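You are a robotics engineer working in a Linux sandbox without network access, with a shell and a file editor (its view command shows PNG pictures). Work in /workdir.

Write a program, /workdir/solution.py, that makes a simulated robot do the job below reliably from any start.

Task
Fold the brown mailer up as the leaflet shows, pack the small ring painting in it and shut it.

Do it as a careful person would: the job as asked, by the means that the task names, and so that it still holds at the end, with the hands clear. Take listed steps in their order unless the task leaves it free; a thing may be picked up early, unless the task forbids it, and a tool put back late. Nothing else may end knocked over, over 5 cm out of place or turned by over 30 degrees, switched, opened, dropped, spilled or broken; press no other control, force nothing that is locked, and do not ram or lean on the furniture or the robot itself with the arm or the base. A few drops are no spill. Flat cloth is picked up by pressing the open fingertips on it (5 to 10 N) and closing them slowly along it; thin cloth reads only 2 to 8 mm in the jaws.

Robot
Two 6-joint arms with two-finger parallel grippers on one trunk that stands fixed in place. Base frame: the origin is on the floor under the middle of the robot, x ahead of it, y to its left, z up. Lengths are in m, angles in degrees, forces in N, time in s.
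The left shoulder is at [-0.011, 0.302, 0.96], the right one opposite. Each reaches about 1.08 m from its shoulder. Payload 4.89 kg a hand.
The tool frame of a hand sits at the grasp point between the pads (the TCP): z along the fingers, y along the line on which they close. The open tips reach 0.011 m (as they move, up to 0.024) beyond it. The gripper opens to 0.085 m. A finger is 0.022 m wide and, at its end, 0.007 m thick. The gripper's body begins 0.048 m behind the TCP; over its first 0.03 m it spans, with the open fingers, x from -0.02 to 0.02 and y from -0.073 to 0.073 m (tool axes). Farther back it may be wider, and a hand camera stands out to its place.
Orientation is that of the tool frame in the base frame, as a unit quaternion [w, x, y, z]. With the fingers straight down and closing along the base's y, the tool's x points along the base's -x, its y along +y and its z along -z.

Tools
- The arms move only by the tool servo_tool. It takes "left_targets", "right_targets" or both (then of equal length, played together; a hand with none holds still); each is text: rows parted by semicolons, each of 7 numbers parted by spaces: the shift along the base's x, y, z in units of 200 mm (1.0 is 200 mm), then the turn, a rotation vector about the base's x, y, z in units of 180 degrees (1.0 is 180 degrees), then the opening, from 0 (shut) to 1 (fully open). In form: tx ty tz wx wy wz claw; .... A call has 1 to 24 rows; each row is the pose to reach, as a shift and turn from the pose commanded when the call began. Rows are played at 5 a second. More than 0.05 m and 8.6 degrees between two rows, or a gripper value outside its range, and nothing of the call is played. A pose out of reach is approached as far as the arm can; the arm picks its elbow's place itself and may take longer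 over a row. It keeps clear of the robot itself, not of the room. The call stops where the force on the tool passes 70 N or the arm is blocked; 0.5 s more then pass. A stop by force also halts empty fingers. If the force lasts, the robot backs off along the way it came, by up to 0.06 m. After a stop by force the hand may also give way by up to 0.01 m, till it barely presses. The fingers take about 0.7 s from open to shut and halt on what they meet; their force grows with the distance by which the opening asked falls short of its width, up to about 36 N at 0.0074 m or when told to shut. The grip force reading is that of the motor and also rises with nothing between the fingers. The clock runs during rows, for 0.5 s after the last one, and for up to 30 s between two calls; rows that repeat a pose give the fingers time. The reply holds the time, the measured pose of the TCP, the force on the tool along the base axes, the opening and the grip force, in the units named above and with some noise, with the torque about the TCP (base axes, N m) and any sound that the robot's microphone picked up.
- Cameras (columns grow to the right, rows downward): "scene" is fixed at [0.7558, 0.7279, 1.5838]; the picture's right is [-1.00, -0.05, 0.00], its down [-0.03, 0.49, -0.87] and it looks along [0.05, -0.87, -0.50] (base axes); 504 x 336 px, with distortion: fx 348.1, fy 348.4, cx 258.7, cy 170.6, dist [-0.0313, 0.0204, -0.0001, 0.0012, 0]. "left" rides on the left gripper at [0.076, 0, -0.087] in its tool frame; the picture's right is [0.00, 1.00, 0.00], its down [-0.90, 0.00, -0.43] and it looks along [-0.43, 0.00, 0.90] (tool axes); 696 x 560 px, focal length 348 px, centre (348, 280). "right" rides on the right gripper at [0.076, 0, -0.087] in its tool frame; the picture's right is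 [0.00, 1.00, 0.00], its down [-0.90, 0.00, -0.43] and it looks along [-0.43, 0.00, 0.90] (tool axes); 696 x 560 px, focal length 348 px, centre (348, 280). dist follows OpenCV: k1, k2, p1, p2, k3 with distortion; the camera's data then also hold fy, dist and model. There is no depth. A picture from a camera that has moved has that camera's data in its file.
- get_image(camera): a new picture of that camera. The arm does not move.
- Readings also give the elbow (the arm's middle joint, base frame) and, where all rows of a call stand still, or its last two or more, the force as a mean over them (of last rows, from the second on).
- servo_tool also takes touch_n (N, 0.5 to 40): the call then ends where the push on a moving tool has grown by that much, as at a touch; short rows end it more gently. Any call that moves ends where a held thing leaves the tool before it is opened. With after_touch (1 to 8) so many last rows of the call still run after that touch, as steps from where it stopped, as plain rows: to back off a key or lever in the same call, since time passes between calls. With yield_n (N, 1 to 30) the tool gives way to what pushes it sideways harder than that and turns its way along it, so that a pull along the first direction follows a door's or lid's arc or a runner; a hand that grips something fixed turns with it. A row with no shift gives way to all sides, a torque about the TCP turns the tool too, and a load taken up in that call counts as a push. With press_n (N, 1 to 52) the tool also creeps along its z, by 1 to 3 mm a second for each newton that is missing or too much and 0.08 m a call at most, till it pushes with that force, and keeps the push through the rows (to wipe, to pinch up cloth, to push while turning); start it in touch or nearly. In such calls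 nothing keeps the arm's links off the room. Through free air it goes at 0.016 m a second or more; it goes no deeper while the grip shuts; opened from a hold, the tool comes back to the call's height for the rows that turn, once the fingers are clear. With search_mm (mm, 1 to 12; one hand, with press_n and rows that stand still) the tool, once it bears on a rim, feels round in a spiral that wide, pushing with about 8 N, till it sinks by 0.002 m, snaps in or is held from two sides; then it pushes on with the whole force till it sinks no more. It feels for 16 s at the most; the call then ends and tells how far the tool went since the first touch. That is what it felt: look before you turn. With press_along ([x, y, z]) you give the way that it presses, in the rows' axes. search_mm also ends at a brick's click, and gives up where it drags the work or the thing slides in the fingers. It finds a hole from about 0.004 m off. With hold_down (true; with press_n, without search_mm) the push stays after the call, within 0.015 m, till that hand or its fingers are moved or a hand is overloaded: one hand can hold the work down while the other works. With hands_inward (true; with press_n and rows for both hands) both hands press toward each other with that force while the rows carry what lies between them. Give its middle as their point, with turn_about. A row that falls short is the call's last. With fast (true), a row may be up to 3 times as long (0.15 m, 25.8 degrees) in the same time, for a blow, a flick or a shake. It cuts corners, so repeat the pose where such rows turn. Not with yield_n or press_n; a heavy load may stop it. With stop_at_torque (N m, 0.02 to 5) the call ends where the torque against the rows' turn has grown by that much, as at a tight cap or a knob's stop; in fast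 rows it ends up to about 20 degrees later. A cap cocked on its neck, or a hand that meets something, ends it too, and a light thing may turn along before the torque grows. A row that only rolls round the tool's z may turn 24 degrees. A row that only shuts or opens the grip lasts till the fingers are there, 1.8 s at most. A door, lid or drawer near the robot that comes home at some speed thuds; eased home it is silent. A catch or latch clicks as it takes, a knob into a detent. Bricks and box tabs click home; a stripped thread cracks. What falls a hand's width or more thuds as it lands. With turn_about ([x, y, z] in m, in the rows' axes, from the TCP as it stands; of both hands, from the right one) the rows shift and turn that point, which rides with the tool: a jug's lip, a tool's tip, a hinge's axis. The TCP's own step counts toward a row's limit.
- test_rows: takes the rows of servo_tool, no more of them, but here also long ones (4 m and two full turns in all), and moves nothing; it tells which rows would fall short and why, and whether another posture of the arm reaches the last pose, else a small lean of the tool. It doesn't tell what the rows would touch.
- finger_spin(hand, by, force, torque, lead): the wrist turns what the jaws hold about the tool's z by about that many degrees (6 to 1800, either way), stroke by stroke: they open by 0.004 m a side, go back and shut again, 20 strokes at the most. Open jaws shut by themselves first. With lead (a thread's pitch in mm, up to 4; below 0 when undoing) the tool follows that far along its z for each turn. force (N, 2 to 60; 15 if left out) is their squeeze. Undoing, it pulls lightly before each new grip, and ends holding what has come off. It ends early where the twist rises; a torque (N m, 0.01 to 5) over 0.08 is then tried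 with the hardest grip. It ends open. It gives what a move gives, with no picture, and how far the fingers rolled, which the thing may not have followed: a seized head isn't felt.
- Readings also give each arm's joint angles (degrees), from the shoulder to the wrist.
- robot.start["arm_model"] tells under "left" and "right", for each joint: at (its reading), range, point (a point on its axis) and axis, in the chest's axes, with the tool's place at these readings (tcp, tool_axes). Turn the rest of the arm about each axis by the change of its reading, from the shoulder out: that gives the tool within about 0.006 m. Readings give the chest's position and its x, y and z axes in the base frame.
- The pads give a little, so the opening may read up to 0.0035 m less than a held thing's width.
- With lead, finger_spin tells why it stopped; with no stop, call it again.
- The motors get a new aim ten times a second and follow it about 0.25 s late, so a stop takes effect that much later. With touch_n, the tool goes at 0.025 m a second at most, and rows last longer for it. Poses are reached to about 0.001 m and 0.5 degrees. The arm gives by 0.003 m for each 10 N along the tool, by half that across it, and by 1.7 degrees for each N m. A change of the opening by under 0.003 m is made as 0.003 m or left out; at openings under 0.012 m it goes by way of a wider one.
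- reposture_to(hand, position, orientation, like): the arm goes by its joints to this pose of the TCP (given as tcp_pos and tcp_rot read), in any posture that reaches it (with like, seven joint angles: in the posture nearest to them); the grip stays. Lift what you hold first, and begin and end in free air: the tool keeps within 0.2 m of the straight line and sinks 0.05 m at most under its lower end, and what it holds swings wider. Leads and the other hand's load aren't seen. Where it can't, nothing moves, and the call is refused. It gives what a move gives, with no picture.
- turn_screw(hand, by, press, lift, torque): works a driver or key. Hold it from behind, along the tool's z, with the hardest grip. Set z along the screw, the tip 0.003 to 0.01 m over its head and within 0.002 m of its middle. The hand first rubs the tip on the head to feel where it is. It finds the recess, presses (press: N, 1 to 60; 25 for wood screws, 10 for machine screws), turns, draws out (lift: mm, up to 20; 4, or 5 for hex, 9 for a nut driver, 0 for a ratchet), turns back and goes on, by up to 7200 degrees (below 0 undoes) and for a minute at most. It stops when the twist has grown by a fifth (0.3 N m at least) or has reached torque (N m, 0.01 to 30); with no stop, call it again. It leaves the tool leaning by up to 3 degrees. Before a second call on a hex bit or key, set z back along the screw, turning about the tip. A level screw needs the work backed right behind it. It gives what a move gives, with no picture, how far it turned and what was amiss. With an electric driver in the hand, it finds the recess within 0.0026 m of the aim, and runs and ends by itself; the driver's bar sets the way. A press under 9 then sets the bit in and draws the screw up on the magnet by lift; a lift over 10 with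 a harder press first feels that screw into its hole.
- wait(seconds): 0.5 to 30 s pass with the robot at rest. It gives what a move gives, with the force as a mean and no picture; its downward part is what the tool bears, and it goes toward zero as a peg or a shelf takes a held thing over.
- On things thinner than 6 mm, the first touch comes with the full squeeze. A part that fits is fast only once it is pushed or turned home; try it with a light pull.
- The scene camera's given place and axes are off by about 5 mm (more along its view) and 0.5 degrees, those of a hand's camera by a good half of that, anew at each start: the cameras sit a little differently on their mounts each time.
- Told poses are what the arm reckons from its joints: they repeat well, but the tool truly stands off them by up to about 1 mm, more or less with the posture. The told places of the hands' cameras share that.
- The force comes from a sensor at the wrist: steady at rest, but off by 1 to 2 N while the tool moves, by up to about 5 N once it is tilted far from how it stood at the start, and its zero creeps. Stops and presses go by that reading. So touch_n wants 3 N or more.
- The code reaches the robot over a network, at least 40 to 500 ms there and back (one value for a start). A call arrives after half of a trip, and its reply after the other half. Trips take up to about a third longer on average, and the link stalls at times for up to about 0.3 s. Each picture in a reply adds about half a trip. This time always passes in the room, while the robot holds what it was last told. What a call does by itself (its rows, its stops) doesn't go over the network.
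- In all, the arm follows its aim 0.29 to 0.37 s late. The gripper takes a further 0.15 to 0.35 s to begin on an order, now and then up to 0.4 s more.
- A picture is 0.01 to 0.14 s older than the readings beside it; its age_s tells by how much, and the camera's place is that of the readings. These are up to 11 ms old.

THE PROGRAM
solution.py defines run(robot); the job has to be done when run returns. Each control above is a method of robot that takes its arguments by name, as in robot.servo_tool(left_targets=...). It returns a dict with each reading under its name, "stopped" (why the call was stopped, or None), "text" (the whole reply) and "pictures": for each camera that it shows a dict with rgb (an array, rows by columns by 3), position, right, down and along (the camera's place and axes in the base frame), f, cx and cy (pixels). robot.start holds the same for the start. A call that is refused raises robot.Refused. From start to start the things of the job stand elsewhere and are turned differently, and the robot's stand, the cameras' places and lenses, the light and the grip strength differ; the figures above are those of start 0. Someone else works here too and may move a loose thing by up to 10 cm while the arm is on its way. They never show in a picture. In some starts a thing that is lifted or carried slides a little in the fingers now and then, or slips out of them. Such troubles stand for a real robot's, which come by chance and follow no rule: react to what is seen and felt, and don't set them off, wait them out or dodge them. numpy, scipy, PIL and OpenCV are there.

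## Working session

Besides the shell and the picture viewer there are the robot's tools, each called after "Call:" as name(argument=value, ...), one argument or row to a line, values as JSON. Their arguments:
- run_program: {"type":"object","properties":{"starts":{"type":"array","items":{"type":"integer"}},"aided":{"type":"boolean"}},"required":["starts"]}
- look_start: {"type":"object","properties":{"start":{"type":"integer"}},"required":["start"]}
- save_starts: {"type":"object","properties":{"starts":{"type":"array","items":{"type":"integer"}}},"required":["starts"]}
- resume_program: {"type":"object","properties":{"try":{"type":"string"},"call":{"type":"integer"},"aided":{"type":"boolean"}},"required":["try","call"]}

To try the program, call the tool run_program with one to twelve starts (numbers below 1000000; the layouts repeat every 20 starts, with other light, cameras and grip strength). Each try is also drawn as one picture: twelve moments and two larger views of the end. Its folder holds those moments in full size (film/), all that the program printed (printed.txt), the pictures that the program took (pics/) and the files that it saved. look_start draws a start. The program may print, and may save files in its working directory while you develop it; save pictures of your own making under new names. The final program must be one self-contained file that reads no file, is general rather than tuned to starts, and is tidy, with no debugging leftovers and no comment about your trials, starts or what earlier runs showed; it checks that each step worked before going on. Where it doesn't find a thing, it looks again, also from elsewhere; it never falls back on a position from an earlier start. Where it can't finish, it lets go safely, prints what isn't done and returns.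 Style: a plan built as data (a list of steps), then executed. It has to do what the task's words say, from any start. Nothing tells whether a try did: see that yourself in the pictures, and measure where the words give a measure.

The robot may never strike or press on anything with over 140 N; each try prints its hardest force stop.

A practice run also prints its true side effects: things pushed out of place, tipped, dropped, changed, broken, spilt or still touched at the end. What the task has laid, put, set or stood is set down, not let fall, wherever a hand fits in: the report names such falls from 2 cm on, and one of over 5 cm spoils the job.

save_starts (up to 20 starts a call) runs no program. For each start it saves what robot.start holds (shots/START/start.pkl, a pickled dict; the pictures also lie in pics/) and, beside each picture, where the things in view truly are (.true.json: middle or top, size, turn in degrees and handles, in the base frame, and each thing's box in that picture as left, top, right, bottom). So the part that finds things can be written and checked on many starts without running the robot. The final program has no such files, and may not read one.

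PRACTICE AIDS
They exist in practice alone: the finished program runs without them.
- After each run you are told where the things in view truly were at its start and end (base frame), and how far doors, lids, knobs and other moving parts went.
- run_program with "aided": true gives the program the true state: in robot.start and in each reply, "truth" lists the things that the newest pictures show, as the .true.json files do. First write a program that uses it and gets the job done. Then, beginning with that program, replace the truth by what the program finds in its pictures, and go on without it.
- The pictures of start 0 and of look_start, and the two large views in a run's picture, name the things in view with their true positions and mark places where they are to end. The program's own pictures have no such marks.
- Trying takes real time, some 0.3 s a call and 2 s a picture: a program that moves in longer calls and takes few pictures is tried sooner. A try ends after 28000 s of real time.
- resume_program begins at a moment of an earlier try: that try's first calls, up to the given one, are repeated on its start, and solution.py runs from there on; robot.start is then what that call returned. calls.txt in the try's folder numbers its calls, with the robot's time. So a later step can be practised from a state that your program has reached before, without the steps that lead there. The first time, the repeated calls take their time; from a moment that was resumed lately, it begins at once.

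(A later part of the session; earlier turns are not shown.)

```bash
cd /workdir && ls && cat mk.sh && cat src/10_geo.py && cat src/20_rig.py
```

```text
__pycache__
base0.py
coll.py
devlib.py
edge0.py
edges.json
exp
geo.py
lib.py
mk.sh
mont.py
ov.py
pics
py
runs
shots
solution.py
src
start0
v
#!/bin/bash
# mk.sh exp.py : library + development helpers + experiment
cd /workdir; cat src/[1-8]*.py devlib.py exp/common.py "$@" > solution.py; python3 -m py_compile solution.py
import cv2
import numpy as np
from scipy import ndimage, optimize
from scipy.spatial import distance
from scipy.spatial.transform import Rotation

# ---------------------------------------------------------------- geometry

UP = np.array([0.0, 0.0, 1.0])
MM = 0.001


class Trouble(Exception):
    """A step did not work and cannot be put right."""


def unit(v):
    v = np.asarray(v, float)
    return v / np.linalg.norm(v)


def cosd(angle):
    return np.cos(np.radians(angle))


def sind(angle):
    return np.sin(np.radians(angle))


def wrap(angle):
    return (angle + 180.0) % 360.0 - 180.0


def heading(angle):
    return np.array([cosd(angle), sind(angle), 0.0])


def bearing(v):
    return np.degrees(np.arctan2(v[1], v[0]))


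def turning(axis, angle):
    """Rotation matrix for `angle` degrees about the unit vector `axis`."""
    x, y, z = axis
    k = np.array([[0, -z, y], [z, 0, -x], [-y, x, 0]])
    return np.eye(3) + sind(angle) * k + (1 - cosd(angle)) * k @ k


def cross(a, b):
    return np.array([a[1] * b[2] - a[2] * b[1], a[2] * b[0] - a[0] * b[2], a[0] * b[1] - a[1] * b[0]])


def angle_about(axis, a, b):
    """The turn (degrees) about the unit vector `axis` that takes `a` toward `b`."""
    return np.degrees(np.arctan2(axis @ cross(a, b), a @ b - (a @ axis) * (b @ axis)))


def rotvec(matrix):
    return Rotation.from_matrix(matrix).as_rotvec()


def from_rotvec(vector):
    return Rotation.from_rotvec(vector).as_matrix()


def tool_axes(fingers, camera_side):
    """Tool orientation from the way the fingers point and the side the camera is on."""
    z = unit(fingers)
    x = unit(camera_side - z * (camera_side @ z))
    return np.column_stack([x, cross(z, x), z])


class Frame:
    """A level frame on the counter; local coordinates are in mm."""

    def __init__(self, origin, yaw):
        self.origin = np.array(origin, float)
        self.yaw = yaw
        self.axes = turning(UP, yaw)
        self.u, self.v = self.axes[:, 0], self.axes[:, 1]

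    def at(self, u, v, z=0.0):
        return self.to_base([u, v, z])

    def to_base(self, points):
        return self.origin + MM * np.asarray(points, float) @ self.axes.T

    def to_local(self, points):
        return (np.asarray(points, float) - self.origin) @ self.axes / MM

    def shifted(self, u, v, turn=0.0):
        return Frame(self.at(u, v), self.yaw + turn)


# ---------------------------------------------------------------- the robot

FULL_OPEN = 85.0        # mm
PAD_HALF_WIDTH = 11.0   # mm
TIP_THICKNESS = 7.0     # mm
ROW_SHIFT = 0.045       # m
ROW_TURN = 7.9          # degrees
ROWS_PER_CALL = 22
ARM_GAP = 35.0          # mm that the robot keeps between its arms

# Balls that cover an arm: (count, radius) for each link from the foot out, and (x, y, z, radius)
# in the tool's axes for the gripper behind its fingers. Radii and places are in mm.
LINK_BALLS = [(2, 75), (2, 75), (6, 60), (2, 65), (7, 48), (2, 50), (2, 50), (3, 42)]
GRIPPER_BALLS = np.array([(0, 45, -60, 22), (0, -45, -60, 22), (0, 0, -65, 25), (78, 0, -96, 20)])
BODY_RADII = np.r_[[radius for count, radius in LINK_BALLS for _ in range(count)], GRIPPER_BALLS[:, 3]]


def tip_reach(opening):
    """How far (mm) the fingertips stand beyond the TCP at this opening (mm)."""
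    return np.sqrt(57.5 ** 2 - (opening / 2 - 5.7) ** 2) - 33.0


def tip_pose(point, axes, opening=0.0, x=0.0, y=0.0):
    """The hand pose that puts the spot (x, y) of the fingertips' end plane on `point`."""
    return point - MM * axes @ [x, y, tip_reach(opening)], axes, opening


def moved(pose, shift):
    return pose[0] + shift, pose[1], pose[2]


def opened(pose, opening):
    return pose[0], pose[1], opening


def densify(start, poses, shift=ROW_SHIFT, turn=ROW_TURN):
    """Rows that lead from `start` through `poses` in steps no longer than given."""
    rows = []
    for pose in poses:
        step, spin = pose[0] - start[0], rotvec(pose[1] @ start[1].T)
        count = int(max(1, np.ceil(np.linalg.norm(step) / shift - 1e-6),
                        np.ceil(np.degrees(np.linalg.norm(spin)) / turn - 1e-6)))
        for part in np.arange(1, count + 1) / count:
            rows.append((start[0] + part * step, from_rotvec(part * spin) @ start[1], pose[2]))
        start = pose
    return rows


class Arm:
    """Kinematics of one arm, used to choose between ways of doing a move."""

    def __init__(self, model, chest):
        self.used = [i for i, axis in enumerate(model["axis"]) if np.any(axis)]
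        self.zero = np.array(model["at"])[self.used]
        self.range = np.array(model["range"])[self.used]
        self.points = np.array(model["point"])[self.used] + chest
        self.axes = np.array([unit(model["axis"][i]) for i in self.used])
        self.tcp = np.array(model["tcp"]) + chest
        self.tool = np.array(model["tool_axes"]).T
        self.base = self.points[0]

    def forward(self, joints):
        """TCP, tool axes, and the point and axis of every joint."""
        turn, shift, points, axes = np.eye(3), np.zeros(3), [], []
        for point, axis, angle in zip(self.points, self.axes, joints - self.zero):
            points.append(turn @ point + shift)
            axes.append(turn @ axis)
            turn = turn @ turning(axis, angle)
            shift = points[-1] - turn @ point
        return turn @ self.tcp + shift, turn @ self.tool, np.array(points), np.array(axes)

    def solve(self, pose):
        """The joint angles that give the pose in the arm's present posture, or None if it is too far."""
        p, a = self.points, self.axes
        centre = p[4] + a[4] * ((p[5] - p[4]) @ a[4])
        spin = pose[1] @ self.tool.T
        wrist = pose[0] + spin @ (centre - self.tcp) - p[0]
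        offset = (centre - p[0]) @ a[1] / np.hypot(wrist[0], wrist[1])
        if abs(offset) >= 1:
            return None
        across = np.sign(cross(centre - p[0], a[1])[2]) * np.degrees(np.arccos(offset))
        pan = angle_about(a[0], a[1], heading(bearing(wrist) + across))
        undo = turning(a[0], -pan)
        wrist, spin = undo @ wrist + p[0], undo @ spin
        pitch = angle_about(a[1], cross(a[1], a[5]), cross(a[1], spin @ a[5]))
        pitched = turning(a[1], pitch)
        yaw = angle_about(a[4], a[5], pitched.T @ spin @ a[5])
        roll = angle_about(a[5], a[4], (pitched @ turning(a[4], yaw)).T @ spin @ a[4])
        upper, fore, span = (v - a[1] * (v @ a[1]) for v in
                             (p[2] - p[1], p[3] - p[2], wrist - pitched @ (centre - p[3]) - p[1]))
        bend = (span @ span - upper @ upper - fore @ fore) / (2 * np.sqrt((upper @ upper) * (fore @ fore)))
        if abs(bend) >= 1:
            return None
        bent = angle_about(a[1], upper, fore)
        elbow = np.sign(bent) * np.degrees(np.arccos(bend)) - bent
        lift = angle_about(a[1], upper + turning(a[1], elbow) @ fore, span)
        change = [pan, lift, elbow * (a[2] @ a[1]), (pitch - lift - elbow) * (a[3] @ a[1]), yaw, roll]
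        middle = self.range.mean(axis=1)
        return middle + wrap(self.zero + change - middle)

    def slack(self, joints):
        """Degrees left to the nearest joint limit or to the wrist's singularity."""
        wrist = min(abs(joints[4]), 180 - abs(joints[4])) - 10
        return min((joints - self.range[:, 0]).min(), (self.range[:, 1] - joints).min(), wrist)

    def body(self, joints):
        """Centres of the balls that cover the arm and its gripper; their radii are BODY_RADII."""
        tcp, tool, p, axes = self.forward(joints)
        elbow = p[2] + axes[2] * ((p[1] - p[2]) @ axes[2])
        chain = np.array([p[0] - 0.15 * UP, p[0], p[1], elbow, p[2], p[3], p[4], p[5], tcp - 0.1 * tool[:, 2]])
        links = [chain[i] + np.outer(np.arange(1, count + 1) / count, chain[i + 1] - chain[i])
                 for i, (count, _) in enumerate(LINK_BALLS)]
        return np.vstack(links + [tcp + MM * GRIPPER_BALLS[:, :3] @ tool.T])


class Room:
    """What the arms keep clear of. The edge's frame has u along the counter's edge and v into it."""

    def __init__(self):
        self.edge = None
        self.posts = {}     # name -> (place, radius in mm, height in mm)

    def clearance(self, centres, radii):
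        """Least gap (mm) between these balls and the counter or what stands on it."""
        local = self.edge.to_local(centres)
        gaps = [np.hypot(np.minimum(local[:, 1], 0), np.maximum(local[:, 2], 0))]
        for place, radius, height in self.posts.values():
            beside = np.linalg.norm((centres - place)[:, :2], axis=1) / MM - radius
            gaps.append(np.hypot(np.maximum(beside, 0), np.maximum(local[:, 2] - height, 0)))
        return (np.min(gaps, axis=0) - radii).min()


class Hand:
    """One arm with its gripper and camera. A pose is (TCP in m, tool axes, opening in mm)."""

    def __init__(self, robot, name, start, room):
        self.robot, self.name, self.room, self.other = robot, name, room, None
        self.arm = Arm(start["arm_model"][name], np.array(start["chest position"]))
        self.reply, self.holding = robot.start, False
        self.pose = self.measured(min(FULL_OPEN, self.width))

    def read(self, key):
        return self.reply[f"{self.name}_{key}"]

    def measured(self, opening):
        w, x, y, z = self.read("tcp_rot")
        return np.array(self.read("tcp_pos")), Rotation.from_quat([x, y, z, w]).as_matrix(), opening

    @property
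    def width(self):
        return self.read("gripper_width") / MM

    @property
    def joints(self):
        return np.array(self.read("joint angles"))[self.arm.used]

    @property
    def force(self):
        return np.array(self.reply.get(f"{self.name}_mean force", self.read("ft_force")))

    def play(self, rows, **options):
        """Play rows, in as many calls as they need; tell why they stopped early, if they did."""
        while rows:
            chunk, rows = rows[:ROWS_PER_CALL], rows[ROWS_PER_CALL:]
            text = ";".join(
                " ".join(f"{x:.5f}" for x in (*(p - self.pose[0]) / 0.2,
                                              *rotvec(axes @ self.pose[1].T) / np.pi, opening / FULL_OPEN))
                for p, axes, opening in chunk)
            self.reply = self.robot.servo_tool(**{f"{self.name}_targets": text}, **options)
            short = [f"{key}: {value}" for key, value in self.reply.items() if "out of reach" in key]
            why = self.reply["stopped"] or (short[0] if short else None)
            self.pose = self.measured(chunk[-1][2]) if why or "press_n" in options else chunk[-1]
            if why and "left the tool" in why and not self.holding:
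                # Card that pried the fingers apart has sprung free: nothing was lost.
                row = int(why.split("row")[1].split()[0])
                rows = densify(self.pose, chunk[row - 1:row]) + chunk[row:] + rows
            elif why:
                return why
        return None

    def move(self, *poses, shift=ROW_SHIFT, turn=ROW_TURN, settle=0):
        """Go through the poses on straight lines; the move has to run to its end."""
        rows = densify(self.pose, poses, shift, turn)
        why = self.play(rows + rows[-1:] * settle)
        if why:
            raise Trouble(f"the {self.name} hand was stopped ({why})")

    def touch(self, pose, force=4.0):
        """Move toward the pose until the tool meets something; tell whether it did."""
        return self.play(densify(self.pose, [pose]), touch_n=force) is not None

    def room_along(self, rows):
        """The least room that these rows leave: degrees to a joint's limit, or half the mm to a thing."""
        room, last = np.inf, None
        other = self.other.arm.body(self.other.joints)
        for row in rows:
            joints = self.arm.solve(row)
            if joints is None or (last is not None and np.abs(joints - last).max() > 90):
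                return -np.inf
            balls, last = self.arm.body(joints), joints
            gaps = distance.cdist(balls, other) / MM - BODY_RADII[:, None] - BODY_RADII
            gap = min(gaps.min() - ARM_GAP, self.room.clearance(balls[4:], BODY_RADII[4:]))
            room = min(room, self.arm.slack(joints), gap / 2)
        return room

    def swing(self, start, goal):
        """Rows along the straight line to `goal`, the wrist turning the way its joints allow."""
        first, last = self.arm.solve(start), self.arm.solve(goal)
        if first is None or last is None:
            return densify(start, [goal])
        count = int(np.abs(last - first).max() // 30) + 1
        return densify(start, [(start[0] + part * (goal[0] - start[0]),
                                self.arm.forward(first + part * (last - first))[1], goal[2])
                               for part in np.arange(1, count) / count] + [goal])

    def route(self, goal, then=(), before=(), after=()):
        """Rows via `before` to `goal` and on via `after`, and the room they and the poses `then` leave."""
        rows = densify(self.pose, before)
        rows += self.swing(rows[-1] if rows else self.pose, goal) + densify(goal, after)
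        return rows, self.room_along(rows + densify(rows[-1], then))

    def travel(self, goal, then=(), before=(), after=()):
        rows, room = self.route(goal, then, before, after)
        if room < 0:
            raise Trouble(f"the {self.name} arm cannot reach where it is needed")
        self.move(*rows)

    def grip(self, opening):
        """Open or shut the fingers where they are."""
        self.play([opened(self.pose, opening)] * 3)

    def press_down(self, force):
        """Keep pushing down with this force until the hand is next moved."""
        self.play([self.pose] * 4, press_n=force, press_along=[0, 0, -1], hold_down=True)

    def rise(self, height):
        """Let the aim come back to where the tool is, then go straight up by `height` mm."""
        self.move(moved(self.pose, UP * height * MM))
```

```bash
cd /workdir && cat src/30_model.py devlib.py exp/common.py
```

```text
# ---------------------------------------------------------------- the mailer

# The flat blank in mm: u runs along the base, v toward the lid. Side +1 lies at +u, side -1 at -u.
CARD = 3.0
BASE_U, BASE_V, WALL = 93.2, 61.5, 53.0
SLOT_U, SLOT_V = (84.7, 89.3), (19.8, 45.1)
LID_U, LID_HINGE_V, FLAP_HINGE_V = 82.0, 114.5, 234.0


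def mirrored(half):
    return half + [(-u, v) for u, v in reversed(half)]


def make_panels():
    """name -> (parent, point on the hinge, hinge axis, outline); a positive angle folds inward."""
    notch = [(10.5 * cosd(a), -114.5 + 10.5 * sind(a)) for a in (0, 30, 60, 85)]
    flap_corner = [(56 + 22 * cosd(a), 259.3 + 22 * sind(a)) for a in (0, 22, 45, 68, 90)]
    panels = {
        "base": (None, None, None, mirrored([(BASE_U, -BASE_V), (BASE_U, BASE_V)])),
        "front": ("base", (0, -BASE_V), (-1, 0), mirrored(notch[::-1] + [(90, -114.5), (90, -BASE_V)])),
        "back": ("base", (0, BASE_V), (1, 0), mirrored([(90, BASE_V), (90, LID_HINGE_V)])),
        "lid": ("back", (0, LID_HINGE_V), (1, 0), mirrored([(LID_U, LID_HINGE_V), (LID_U, FLAP_HINGE_V)])),
        "flap": ("lid", (0, FLAP_HINGE_V), (1, 0), mirrored([(78, FLAP_HINGE_V)] + flap_corner)),
    }
    ear = [(90, 64.3), (144, 64.3), (147.8, 68.5), (147.8, 96.8), (123.5, 110.3), (90, 112.4)]
    sides = {
        "front ear": ("front", 90, [(u, -v) for u, v in reversed(ear)]),
        "back ear": ("back", 90, ear),
        "outer": ("base", BASE_U, [(BASE_U, -63.3), (146.2, -63.3), (146.2, 63.3), (BASE_U, 63.3)]),
        "top": ("outer", 146.2, [(146.2, -59), (153.1, -58.7), (153.1, 58.7), (146.2, 59)]),
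        "inner": ("top", 153.1, [(153.1, -58.7), (205, -55.8), (205, 55.8), (153.1, 58.7)]),
        "wing": ("lid", LID_U, [(LID_U, 117.5), (90, 119), (101, 127.5), (112, 141), (126.7, 167.5),
                                (126.7, 212), (LID_U, 228)]),
    }
    for side in (1, -1):
        for name, (parent, hinge_u, outline) in sides.items():
            parent = (parent, side) if parent in sides else parent
            panels[name, side] = (parent, (side * hinge_u, 0), (0, -side),
                                  [(side * u, v) for u, v in outline][::side])
    return panels


PANELS = make_panels()


def fold(angles):
    """name -> (rotation, shift) that takes flat coordinates (z from the underside) to folded ones."""
    placed = {"base": (np.eye(3), np.zeros(3))}
    for name, (parent, point, axis, _) in PANELS.items():
        if parent is not None:
            turn, shift = placed[parent]
            pivot, own = np.array([*point, CARD / 2]), turning([*axis, 0], angles.get(name, 0.0))
            placed[name] = turn @ own, turn @ (pivot - own @ pivot) + shift
    return placed


# ---- development only
import json, pickle, os, time
np.set_printoptions(suppress=True,precision=4,linewidth=200)
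ONLY=['lid']
def things(r):
    t=r['truth']; t=t['things'] if isinstance(t,dict) else t
    return {x['name']:x for x in t}
def angles(r):
    if 'truth' not in r: return ''
    T=things(r); m=T.get('brown mailer',{})
    return ', '.join('%s %.0f'%(k[13:].replace('right','R').replace('left','L').replace(' wall',''),v['now']) for k,v in sorted(T.items()) if 'now' in v and abs(v['now'])>1.5 and (not ONLY or any(o in k for o in ONLY)))+' '+str((m.get('centre'),m.get('yaw'),m.get('tilt')))
def truebox(r):
    T=things(r); ref={'brown mailer':('centre',0,0),'brown mailer back wall':('pivot',0,61.5),'brown mailer front wall':('pivot',0,-61.5),'brown mailer left outer wall':('pivot',-93.2,0),'brown mailer right outer wall':('pivot',93.2,0)}
    A=[];Bq=[]; ys=[np.radians(T['brown mailer']['yaw'])]
    for k,(f,u,v) in ref.items():
        if k in T: A.append([u/1000,v/1000]); Bq.append(T[k][f][:2])
    yaw=ys[0]; A=np.array(A);Bq=np.array(Bq)
    if len(A)>=4:
        a=A-A.mean(0); b=Bq-Bq.mean(0); y2=np.arctan2((a[:,0]*b[:,1]-a[:,1]*b[:,0]).sum(),(a*b).sum()); yaw=yaw+0.5*((y2-yaw+np.pi)%(2*np.pi)-np.pi)
    R=np.array([[np.cos(yaw),-np.sin(yaw)],[np.sin(yaw),np.cos(yaw)]])
    return Frame([*(Bq-A@R.T).mean(0),0.911],np.degrees(yaw))
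def startdata(k): return pickle.load(open(f'/workdir/shots/{k%20}/start.pkl','rb'))
def trueedge(k):
    "origin at the foot of the left base; u along the edge to the right, v into the counter"
    a,c=json.load(open('/workdir/edges.json'))[str(k%20)]; n=heading(a); L=np.array([0.06,0.42,0.911])
    return Frame(L+n*(c-n@L),a-90)
def say(h,tag='',fr=None):
    r=h.reply; F=h.force; p=h.measured(0); t=p[0]+p[1][:,2]*tip_reach(h.width)*MM
    extra={k:v for k,v in r.items() if not k.startswith(('left','right','chest')) and k not in('text','t','truth','pictures','stopped')}
    if fr: t=fr.to_local(t); F=F@fr.axes
    print('%-10s t%.0f %s tip'%(tag,r['t'],h.name[0]),np.round(t,1 if fr else 4),'w%.1f F'%h.width,np.round(F,1),angles(r),extra or '',(r['stopped'] or '')[:60])
def explain(h,poses,joints=None,every=1):
    j=h.joints if joints is None else joints; other=h.other.arm.body(h.other.joints)
    for i,p in enumerate(poses):
        j=h.arm.solve(p)
        if j is None: print('  no IK at',i,h.room.edge.to_local(p[0]).round(0)); continue
        b=h.arm.body(j); g=distance.cdist(b,other)/MM-BODY_RADII[:,None]-BODY_RADII
        if i%every==0: print(' ',i,h.room.edge.to_local(p[0]).round(0),j.round(0),'slack %.0f self %.0f %s room %.0f'%(h.arm.slack(j),g.min(),tuple(int(x) for x in np.unravel_index(g.argmin(),g.shape)),h.room.clearance(b[4:],BODY_RADII[4:])))
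    return j
_travel=Hand.travel
def _dev_travel(s,goal,then=(),before=(),after=()):
    rows,room=s.route(goal,then,before,after)
    if room<0:
        print('NO ROOM',s.name,room)
        if rows: explain(s,densify(s.pose,list(rows)+list(then)),every=3)
    _travel(s,goal,then,before,after)
Hand.travel=_dev_travel
class W: pass
def setup(robot,k):
    w=W(); S=startdata(k); w.robot=robot
    w.room=Room(); w.L=Hand(robot,'left',S,w.room); w.R=Hand(robot,'right',S,w.room); w.E=w.room.edge=trueedge(k); w.L.other=w.R; w.R.other=w.L
    return w
def seebox(w,cam='scene'):
    r=w.robot.get_image(camera=cam); b=truebox(r)
    print('box',w.E.to_local(b.origin).round(1),'rel %.1f'%wrap(b.yaw-w.E.yaw),angles(r)); return b
def drag(w,goal):
    h=w.R; box=truebox(h.reply) if 'truth' in h.reply else seebox(w)
    ax=tool_axes(-UP,w.E.v)
    h.travel(tip_pose(box.at(0,30,50),ax,0),after=[tip_pose(box.at(0,30,9),ax,0)])
    h.touch(tip_pose(box.at(0,30,-3),ax,0),5); h.press_down(17)
    for i in range(3):
        d=goal-truebox(h.reply).origin
        if np.linalg.norm(d)<0.004: break
        h.play(densify(h.pose,[moved(h.pose,d*1.12)],0.009),press_n=17,press_along=[0,0,-1],hold_down=True); say(h,'drag',w.E)
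    h.rise(20); h.rise(100)
def ear_pose(box,side,end,angle=0,opening=0,back=0,skew=30,lift=0):
    R,t=fold({'front' if end<0 else 'back':angle})['front' if end<0 else 'back']
    f=-np.array([side*cosd(skew),end*sind(skew),0]); c=-np.array([-side*sind(skew),end*cosd(skew),0])
    p=np.array([side*116,end*85,1.5])-f*back
    ax=tool_axes(box.axes@R@f,box.axes@R@c)
    pos,ax,_=tip_pose(box.to_base(R@p+t+[0,0,lift]),ax,0)
    return pos,ax,opening
def fold_wall(w,box,side,end,top=145,hold=5):
    h=w.L
    arc=[ear_pose(box,side,end,a,lift=1.5*sind(min(a,90))) for a in np.arange(0,top+0.1,top/19)]
    h.move(*arc); say(h,'top',box)
    w.robot.wait(seconds=hold)
    h.move(*[ear_pose(box,side,end,a,lift=1.0) for a in np.linspace(top,86,9)[1:]]); say(h,'back',box)
    h.grip(25); say(h,'open',box)
    h.move(ear_pose(box,side,end,86,25,back=60)); say(h,'out',box)
def pinch_pose(box,spot,beta,cam,opening=0,back=0,lift=0):
    out=heading(box.yaw+beta); ax=tool_axes(-out,cam*np.cross(UP,out))
    return tip_pose(box.at(*spot,1.5+lift)+out*back*MM,ax,0)[0],ax,opening
def about_centroid(a,b,n):
    ca,cb=a.at(0,58),b.at(0,58)
    return [Frame(ca+t*(cb-ca),a.yaw+t*(b.yaw-a.yaw)).shifted(0,-58) for t in np.linspace(0,1,n)]
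def hold_base(w,box,side,u=-60,v=-12,force=22):
    h=w.R; best=None
    for cam in (-side,):
        ax=tool_axes(-UP*cosd(12)+side*box.u*sind(12),cam*box.u)
        P=lambda z: tip_pose(box.at(side*u,v,z),ax,0)
        up=moved(h.pose,UP*max(0,box.at(0,0,290)[2]-h.pose[0][2]))
        h.travel(P(270),before=[opened(up,0)],after=[P(9)])
    h.touch(P(-3),5); h.press_down(force); say(h,'hold',box)
def ear_push_pose(box,side,end,phi,r=42,pitch=42,wall=88,z=13,off=0):
    H=np.array([90,61.5+18/np.tan(np.radians(wall))]); d=np.array([cosd(phi),-sind(phi)]); n=np.array([sind(phi),cosd(phi)])
    c=H+r*d+n*(1.5+off+11*abs(n[1])+7*sind(pitch)*n[0])
    ax=tool_axes(-side*box.u*cosd(pitch)-UP*sind(pitch),-box.v)
    return tip_pose(box.at(side*c[0],end*c[1],z),ax,0)
def fold_ear(w,box,side,end,top=145,hold=2):
    h=w.L; P=[ear_push_pose(box,side,end,a) for a in np.linspace(0,top,14)]
    s=ear_push_pose(box,side,end,0,off=16); out=side*box.u*MM
    h.travel(moved(s,out*60),then=[s]+P,after=[s]); 
    h.move(*P); say(h,'ear top',box)
    if hold: w.robot.wait(seconds=hold)
    h.move(moved(P[-1],out*125)); say(h,'ear out',box)
def side_pose(box,side,u,z,pitch,opening,v=-8):
    "the pad corner of the outer (lower) finger at (u, z)"
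    f=-side*box.u*cosd(pitch)-UP*sind(pitch); b=-side*box.u*sind(pitch)+UP*cosd(pitch)
    ax=tool_axes(f,-box.v)
    return tip_pose(box.at(side*u,v,z)+b*opening/2*MM,ax,opening)

def wall_push(w,box,side,end):
    h=w.L; ax=tool_axes(-side*box.u*cosd(12)-UP*sind(12),-box.v)
    P=lambda u,v: tip_pose(box.at(side*u,end*v,34),ax,0)
    h.travel(P(135,95),after=[P(72,95)]); h.move(P(72,73),shift=0.008); say(h,'wall in',box)
    h.move(P(72,90),shift=0.006); h.move(P(150,95)); say(h,'wall out',box)
def roll_side(w,box,side):
    L=w.L; S=lambda *a,**k: side_pose(box,side,*a,**k)
    def arc(a,r=40,pitch=None):
        pitch=-8+8*min(a,60)/60; n=np.array([sind(a),-cosd(a)]); f=np.array([-cosd(pitch),-sind(pitch)]); b=np.array([-sind(pitch),cosd(pitch)])
        c=np.array([93.2,1.5])+r*np.array([cosd(a),sind(a)])+n*(1.5+7*abs(n@b))
        return S(c[0],c[1],pitch,0)
    P=[arc(a) for a in np.linspace(0,90,10)]
    roll=[S(95,38,0,o) for o in (15,30,45)]+[S(95,38,p,45) for p in np.linspace(0,90,13)[1:]]
    L.travel(S(225,25,0,0),then=P+roll,after=[S(225,-15,0,0),S(215,-30,-5,0),S(135,-25,-8,0)]); say(L,'under',box)
    L.move(*P); say(L,'outer',box)
    L.move(*roll[:9]); say(L,'half',box)
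    L.move(*roll[9:12]); say(L,'3/4',box)
    L.move(*roll[12:]); say(L,'vertical',box); seebox(w,'left')
    L.move(S(95,16,90,45),shift=0.008); say(L,'down',box); seebox(w,'left')
    L.play([S(95,16,90,o) for o in (40,35,30,25)]); say(L,'closing',box); seebox(w,'left')
    L.play([S(95,16,90,o) for o in (21,17,13)]); say(L,'closing',box)
    L.play([S(95,16,90,o) for o in (9,9,9)]); say(L,'closed',box); seebox(w,'left')
    L.grip(30); say(L,'opened',box); L.rise(70); seebox(w,'left')
def hold_any(w,box,spot,leans,cams,force=22,high=200):
    h=w.R; best=(None,-1e9)
    up=opened(moved(h.pose,UP*max(0,box.at(0,0,high)[2]-h.pose[0][2])),0)
    for lean in leans:
        for cam in cams:
            ax=tool_axes(-UP+lean,cam); P=lambda z: tip_pose(box.at(*spot,z),ax,0)
            rows,room=h.route(P(high),before=[up],after=[P(9)])
            print('room',room)
            if room>best[1]: best=(rows,room,ax)
            if room>8: break
        if room>8: break
    h.move(*best[0]); h.touch(tip_pose(box.at(*spot,-3),best[2],0),5); h.press_down(force); say(h,'hold',box)
def far_ear_pose(box,side,end,phi,pitch=42,r=42,z=15,off=0,wall=82):
    H=np.array([90,61.5+18/np.tan(np.radians(wall))]); d=np.array([cosd(phi),-sind(phi)]); n=np.array([sind(phi),cosd(phi)])
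    if end>0:
        c=H+r*d+n*(1.5+off+11*abs(n[1])+7*sind(pitch)*n[0])
        ax=tool_axes(-side*box.u*cosd(pitch)-UP*sind(pitch),box.v)
    else:
        c=H+r*d+n*(1.5+off+7*abs(n[1])+11*n[0]); z=26
        ax=tool_axes(-side*box.u*sind(5)-UP*cosd(5),side*box.u)
    return tip_pose(box.at(side*c[0],end*c[1],z),ax,0)
def keep_pose(box,side,u,z,opening,lean=10):
    ax=tool_axes(-side*box.u*sind(lean)-UP*cosd(lean),side*box.u)
    return tip_pose(box.at(side*u,0,z),ax,opening)
def left_hold_pose(box,side,z,u=62,lean=30):
    return tip_pose(box.at(side*u,0,z),tool_axes(-side*box.u*sind(lean)-UP*cosd(lean),-box.v),0)
def resync(h): h.pose=h.measured(h.pose[2])
def wall_pinch_pose(box,z,opening,cam=-1,u=0):
    return tip_pose(box.at(u,-62.5,z),tool_axes(-UP,cam*box.u),0)[:2]+(opening,)
def close_side(w,box,side):
    L=w.L; S=lambda *a,**k: side_pose(box,side,*a,**k)
    L.play([S(95,z,90,o) for o,z in ((37,15),(30,11),(24,9),(19,9),(14,9.5),(9,10)) for _ in (0,1)]+[S(95,10,90,5)]*3); say(L,'closed',box)
    L.grip(30); say(L,'opened',box); L.move(S(105,70,90,30)); L.move(S(87,66,90,0),settle=3)
    L.touch(S(87,50,90,0),5); say(L,'touch',box); L.play([L.pose]*6,press_n=22); say(L,'press',box)
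    L.rise(40)
def roll_only(w,box,side):
    L=w.L; S=lambda *a,**k: side_pose(box,side,*a,**k)
    def arc(a,r=40,pitch=None):
        pitch=-8+8*min(a,60)/60; n=np.array([sind(a),-cosd(a)]); b=np.array([-sind(pitch),cosd(pitch)])
        c=np.array([93.2,1.5])+r*np.array([cosd(a),sind(a)])+n*(1.5+7*abs(n@b))
        return S(c[0],c[1],pitch,0)
    P=[arc(a) for a in np.linspace(0,90,10)]
    roll=[S(95,38,0,o) for o in (15,30,45)]+[S(95,38,p,45) for p in np.linspace(0,90,13)[1:]]
    L.travel(S(225,25,0,0),then=P+roll,after=[S(220,-12,0,0),S(200,-20,-2,0),S(170,-27,-5,0),S(135,-25,-8,0)]); say(L,'under',box)
    L.move(*P); say(L,'outer',box)
    L.move(*roll); say(L,'vertical',box)
    L.move(S(95,17,90,45),shift=0.008); say(L,'down',box)
def look_pose(target,azimuth,tilt,dist,opening=85):
    "camera looks at the target from the azimuth, its view `tilt` degrees off the vertical; the fingers are below the view"
    view=-heading(azimuth)*sind(tilt)-UP*cosd(tilt); up=-heading(azimuth)*cosd(tilt)+UP*sind(tilt)
    z=view*cosd(25.4)+up*sind(25.4); x=up*cosd(25.4)-view*sind(25.4)
    ax=tool_axes(z,x); cam=target-view*dist*MM
    return cam-ax@np.array([0.076,0,-0.087]),ax,opening
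def look_pose2(target,azimuth,tilt,dist,opening=85):
    "the same with the camera rolled over: the fingers are more upright"
    view=-heading(azimuth)*sind(tilt)-UP*cosd(tilt); up=heading(azimuth)*cosd(tilt)-UP*sind(tilt)
    z=view*cosd(25.4)+up*sind(25.4); x=up*cosd(25.4)-view*sind(25.4)
    ax=tool_axes(z,x); cam=target-view*dist*MM
    return cam-ax@np.array([0.076,0,-0.087]),ax,opening
def slide_box(w,box,goal,cam,turn=None):
    R=w.R; turn=wrap(goal.yaw-box.yaw) if turn is None else turn
    turns=[Frame(box.origin+t*(goal.origin-box.origin),box.yaw+t*turn) for t in np.linspace(0,1,int(abs(turn)/7.5)+6)]
    P=[wall_pinch_pose(b,22.5,0,cam) for b in turns]
    R.travel(wall_pinch_pose(box,120,30,cam),after=[wall_pinch_pose(box,22,30,cam)],then=P); R.grip(0); say(R,'pinched',box)
    R.move(*P); R.grip(30); R.rise(90); return seebox(w,'right')
def painting_pose(C,a,tau,opening,back=0):
    f=-UP*cosd(tau)-a*sind(tau); spot=C+MM*(a*min(35,tau)+UP*18)-f*back*MM
    return tip_pose(spot,tool_axes(f,UP*sind(tau)-a*cosd(tau)),17)[:2]+(opening,)
def grip_on(C,a,up,tau,opening,back=0):
    f=-up*cosd(tau)-a*sind(tau); spot=C+MM*(a*min(38,tau)+up*27)-f*back*MM
    return tip_pose(spot,tool_axes(f,up*sind(tau)-a*cosd(tau)),17)[:2]+(opening,)
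def leaning(box,v,theta,lift=0):
    "centre and up of the painting whose lower front edge is at v, standing at theta to the floor"
    up=-box.v*cosd(theta)+UP*sind(theta); n=box.v*sind(theta)+UP*cosd(theta)
    return box.at(0,v,3+lift)+MM*(44.5*up+8.5*n),up
def lowering(box,v,theta,gamma,opening,over,cam):
    edge=box.at(0,v-89*cosd(theta),3+89*sind(theta)); f=box.v*cosd(gamma)-UP*sind(gamma); n=box.v*sind(gamma)+UP*cosd(gamma)
    return tip_pose(edge+MM*(f*over+n*opening/2),tool_axes(f,cam*box.u),opening)
def pnt(r,box):
    t=things(r).get('small ring painting')
    if t: print('   painting',box.to_local(t['centre']).round(1),t.get('yaw'),t.get('tilt'))
def lid_pinch_pose(box,u,lean,cam,opening,back=0):
    f=-UP*cosd(lean)-box.u*sind(lean)
    return tip_pose(box.at(u,61.5,163)-f*back*MM,tool_axes(f,cam*box.u),0)[:2]+(opening,)
def wing_push_pose(box,side,phi,pitch,cam,r=31,z=120,off=0):
    d=np.array([cosd(phi),-sind(phi)]); n=np.array([sind(phi),cosd(phi)])
    c=np.array([82,61.5])+r*d+n*(1.5+off+11*abs(n[1])+7*sind(pitch)*n[0])
    return tip_pose(box.at(side*c[0],c[1],z),tool_axes(-side*box.u*cosd(pitch)-UP*sind(pitch),cam*box.v),0)
def fold_wing(w,box,side,holder,pusher,lean,pitch,cam,top=150):
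    Hp=lambda o,back=0: lid_pinch_pose(box,-side*15,-side*lean,-side,o,back)
    holder.travel(Hp(40,90),before=[opened((np.r_[holder.pose[0][:2],max(holder.pose[0][2],box.at(0,0,275)[2])],holder.pose[1],0),40)],after=[Hp(40)]); holder.grip(0); say(holder,'lid held',box)
    P=[wing_push_pose(box,side,0,pitch,cam,off=12)]+[wing_push_pose(box,side,a,pitch,cam) for a in np.linspace(0,top,14)]
    out=side*box.u*MM
    pusher.travel(moved(P[0],out*45-box.v*0.07),after=[moved(P[0],out*45),P[0]],then=P)
    pusher.move(*P[1:]); say(pusher,'wing',box); w.robot.wait(seconds=3)
    pusher.move(wing_push_pose(box,side,110,pitch,cam),wing_push_pose(box,side,75,pitch,cam),wing_push_pose(box,side,75,pitch,cam,off=25)); say(pusher,'wing out',box)
    holder.grip(40); holder.move(Hp(40,90))
```

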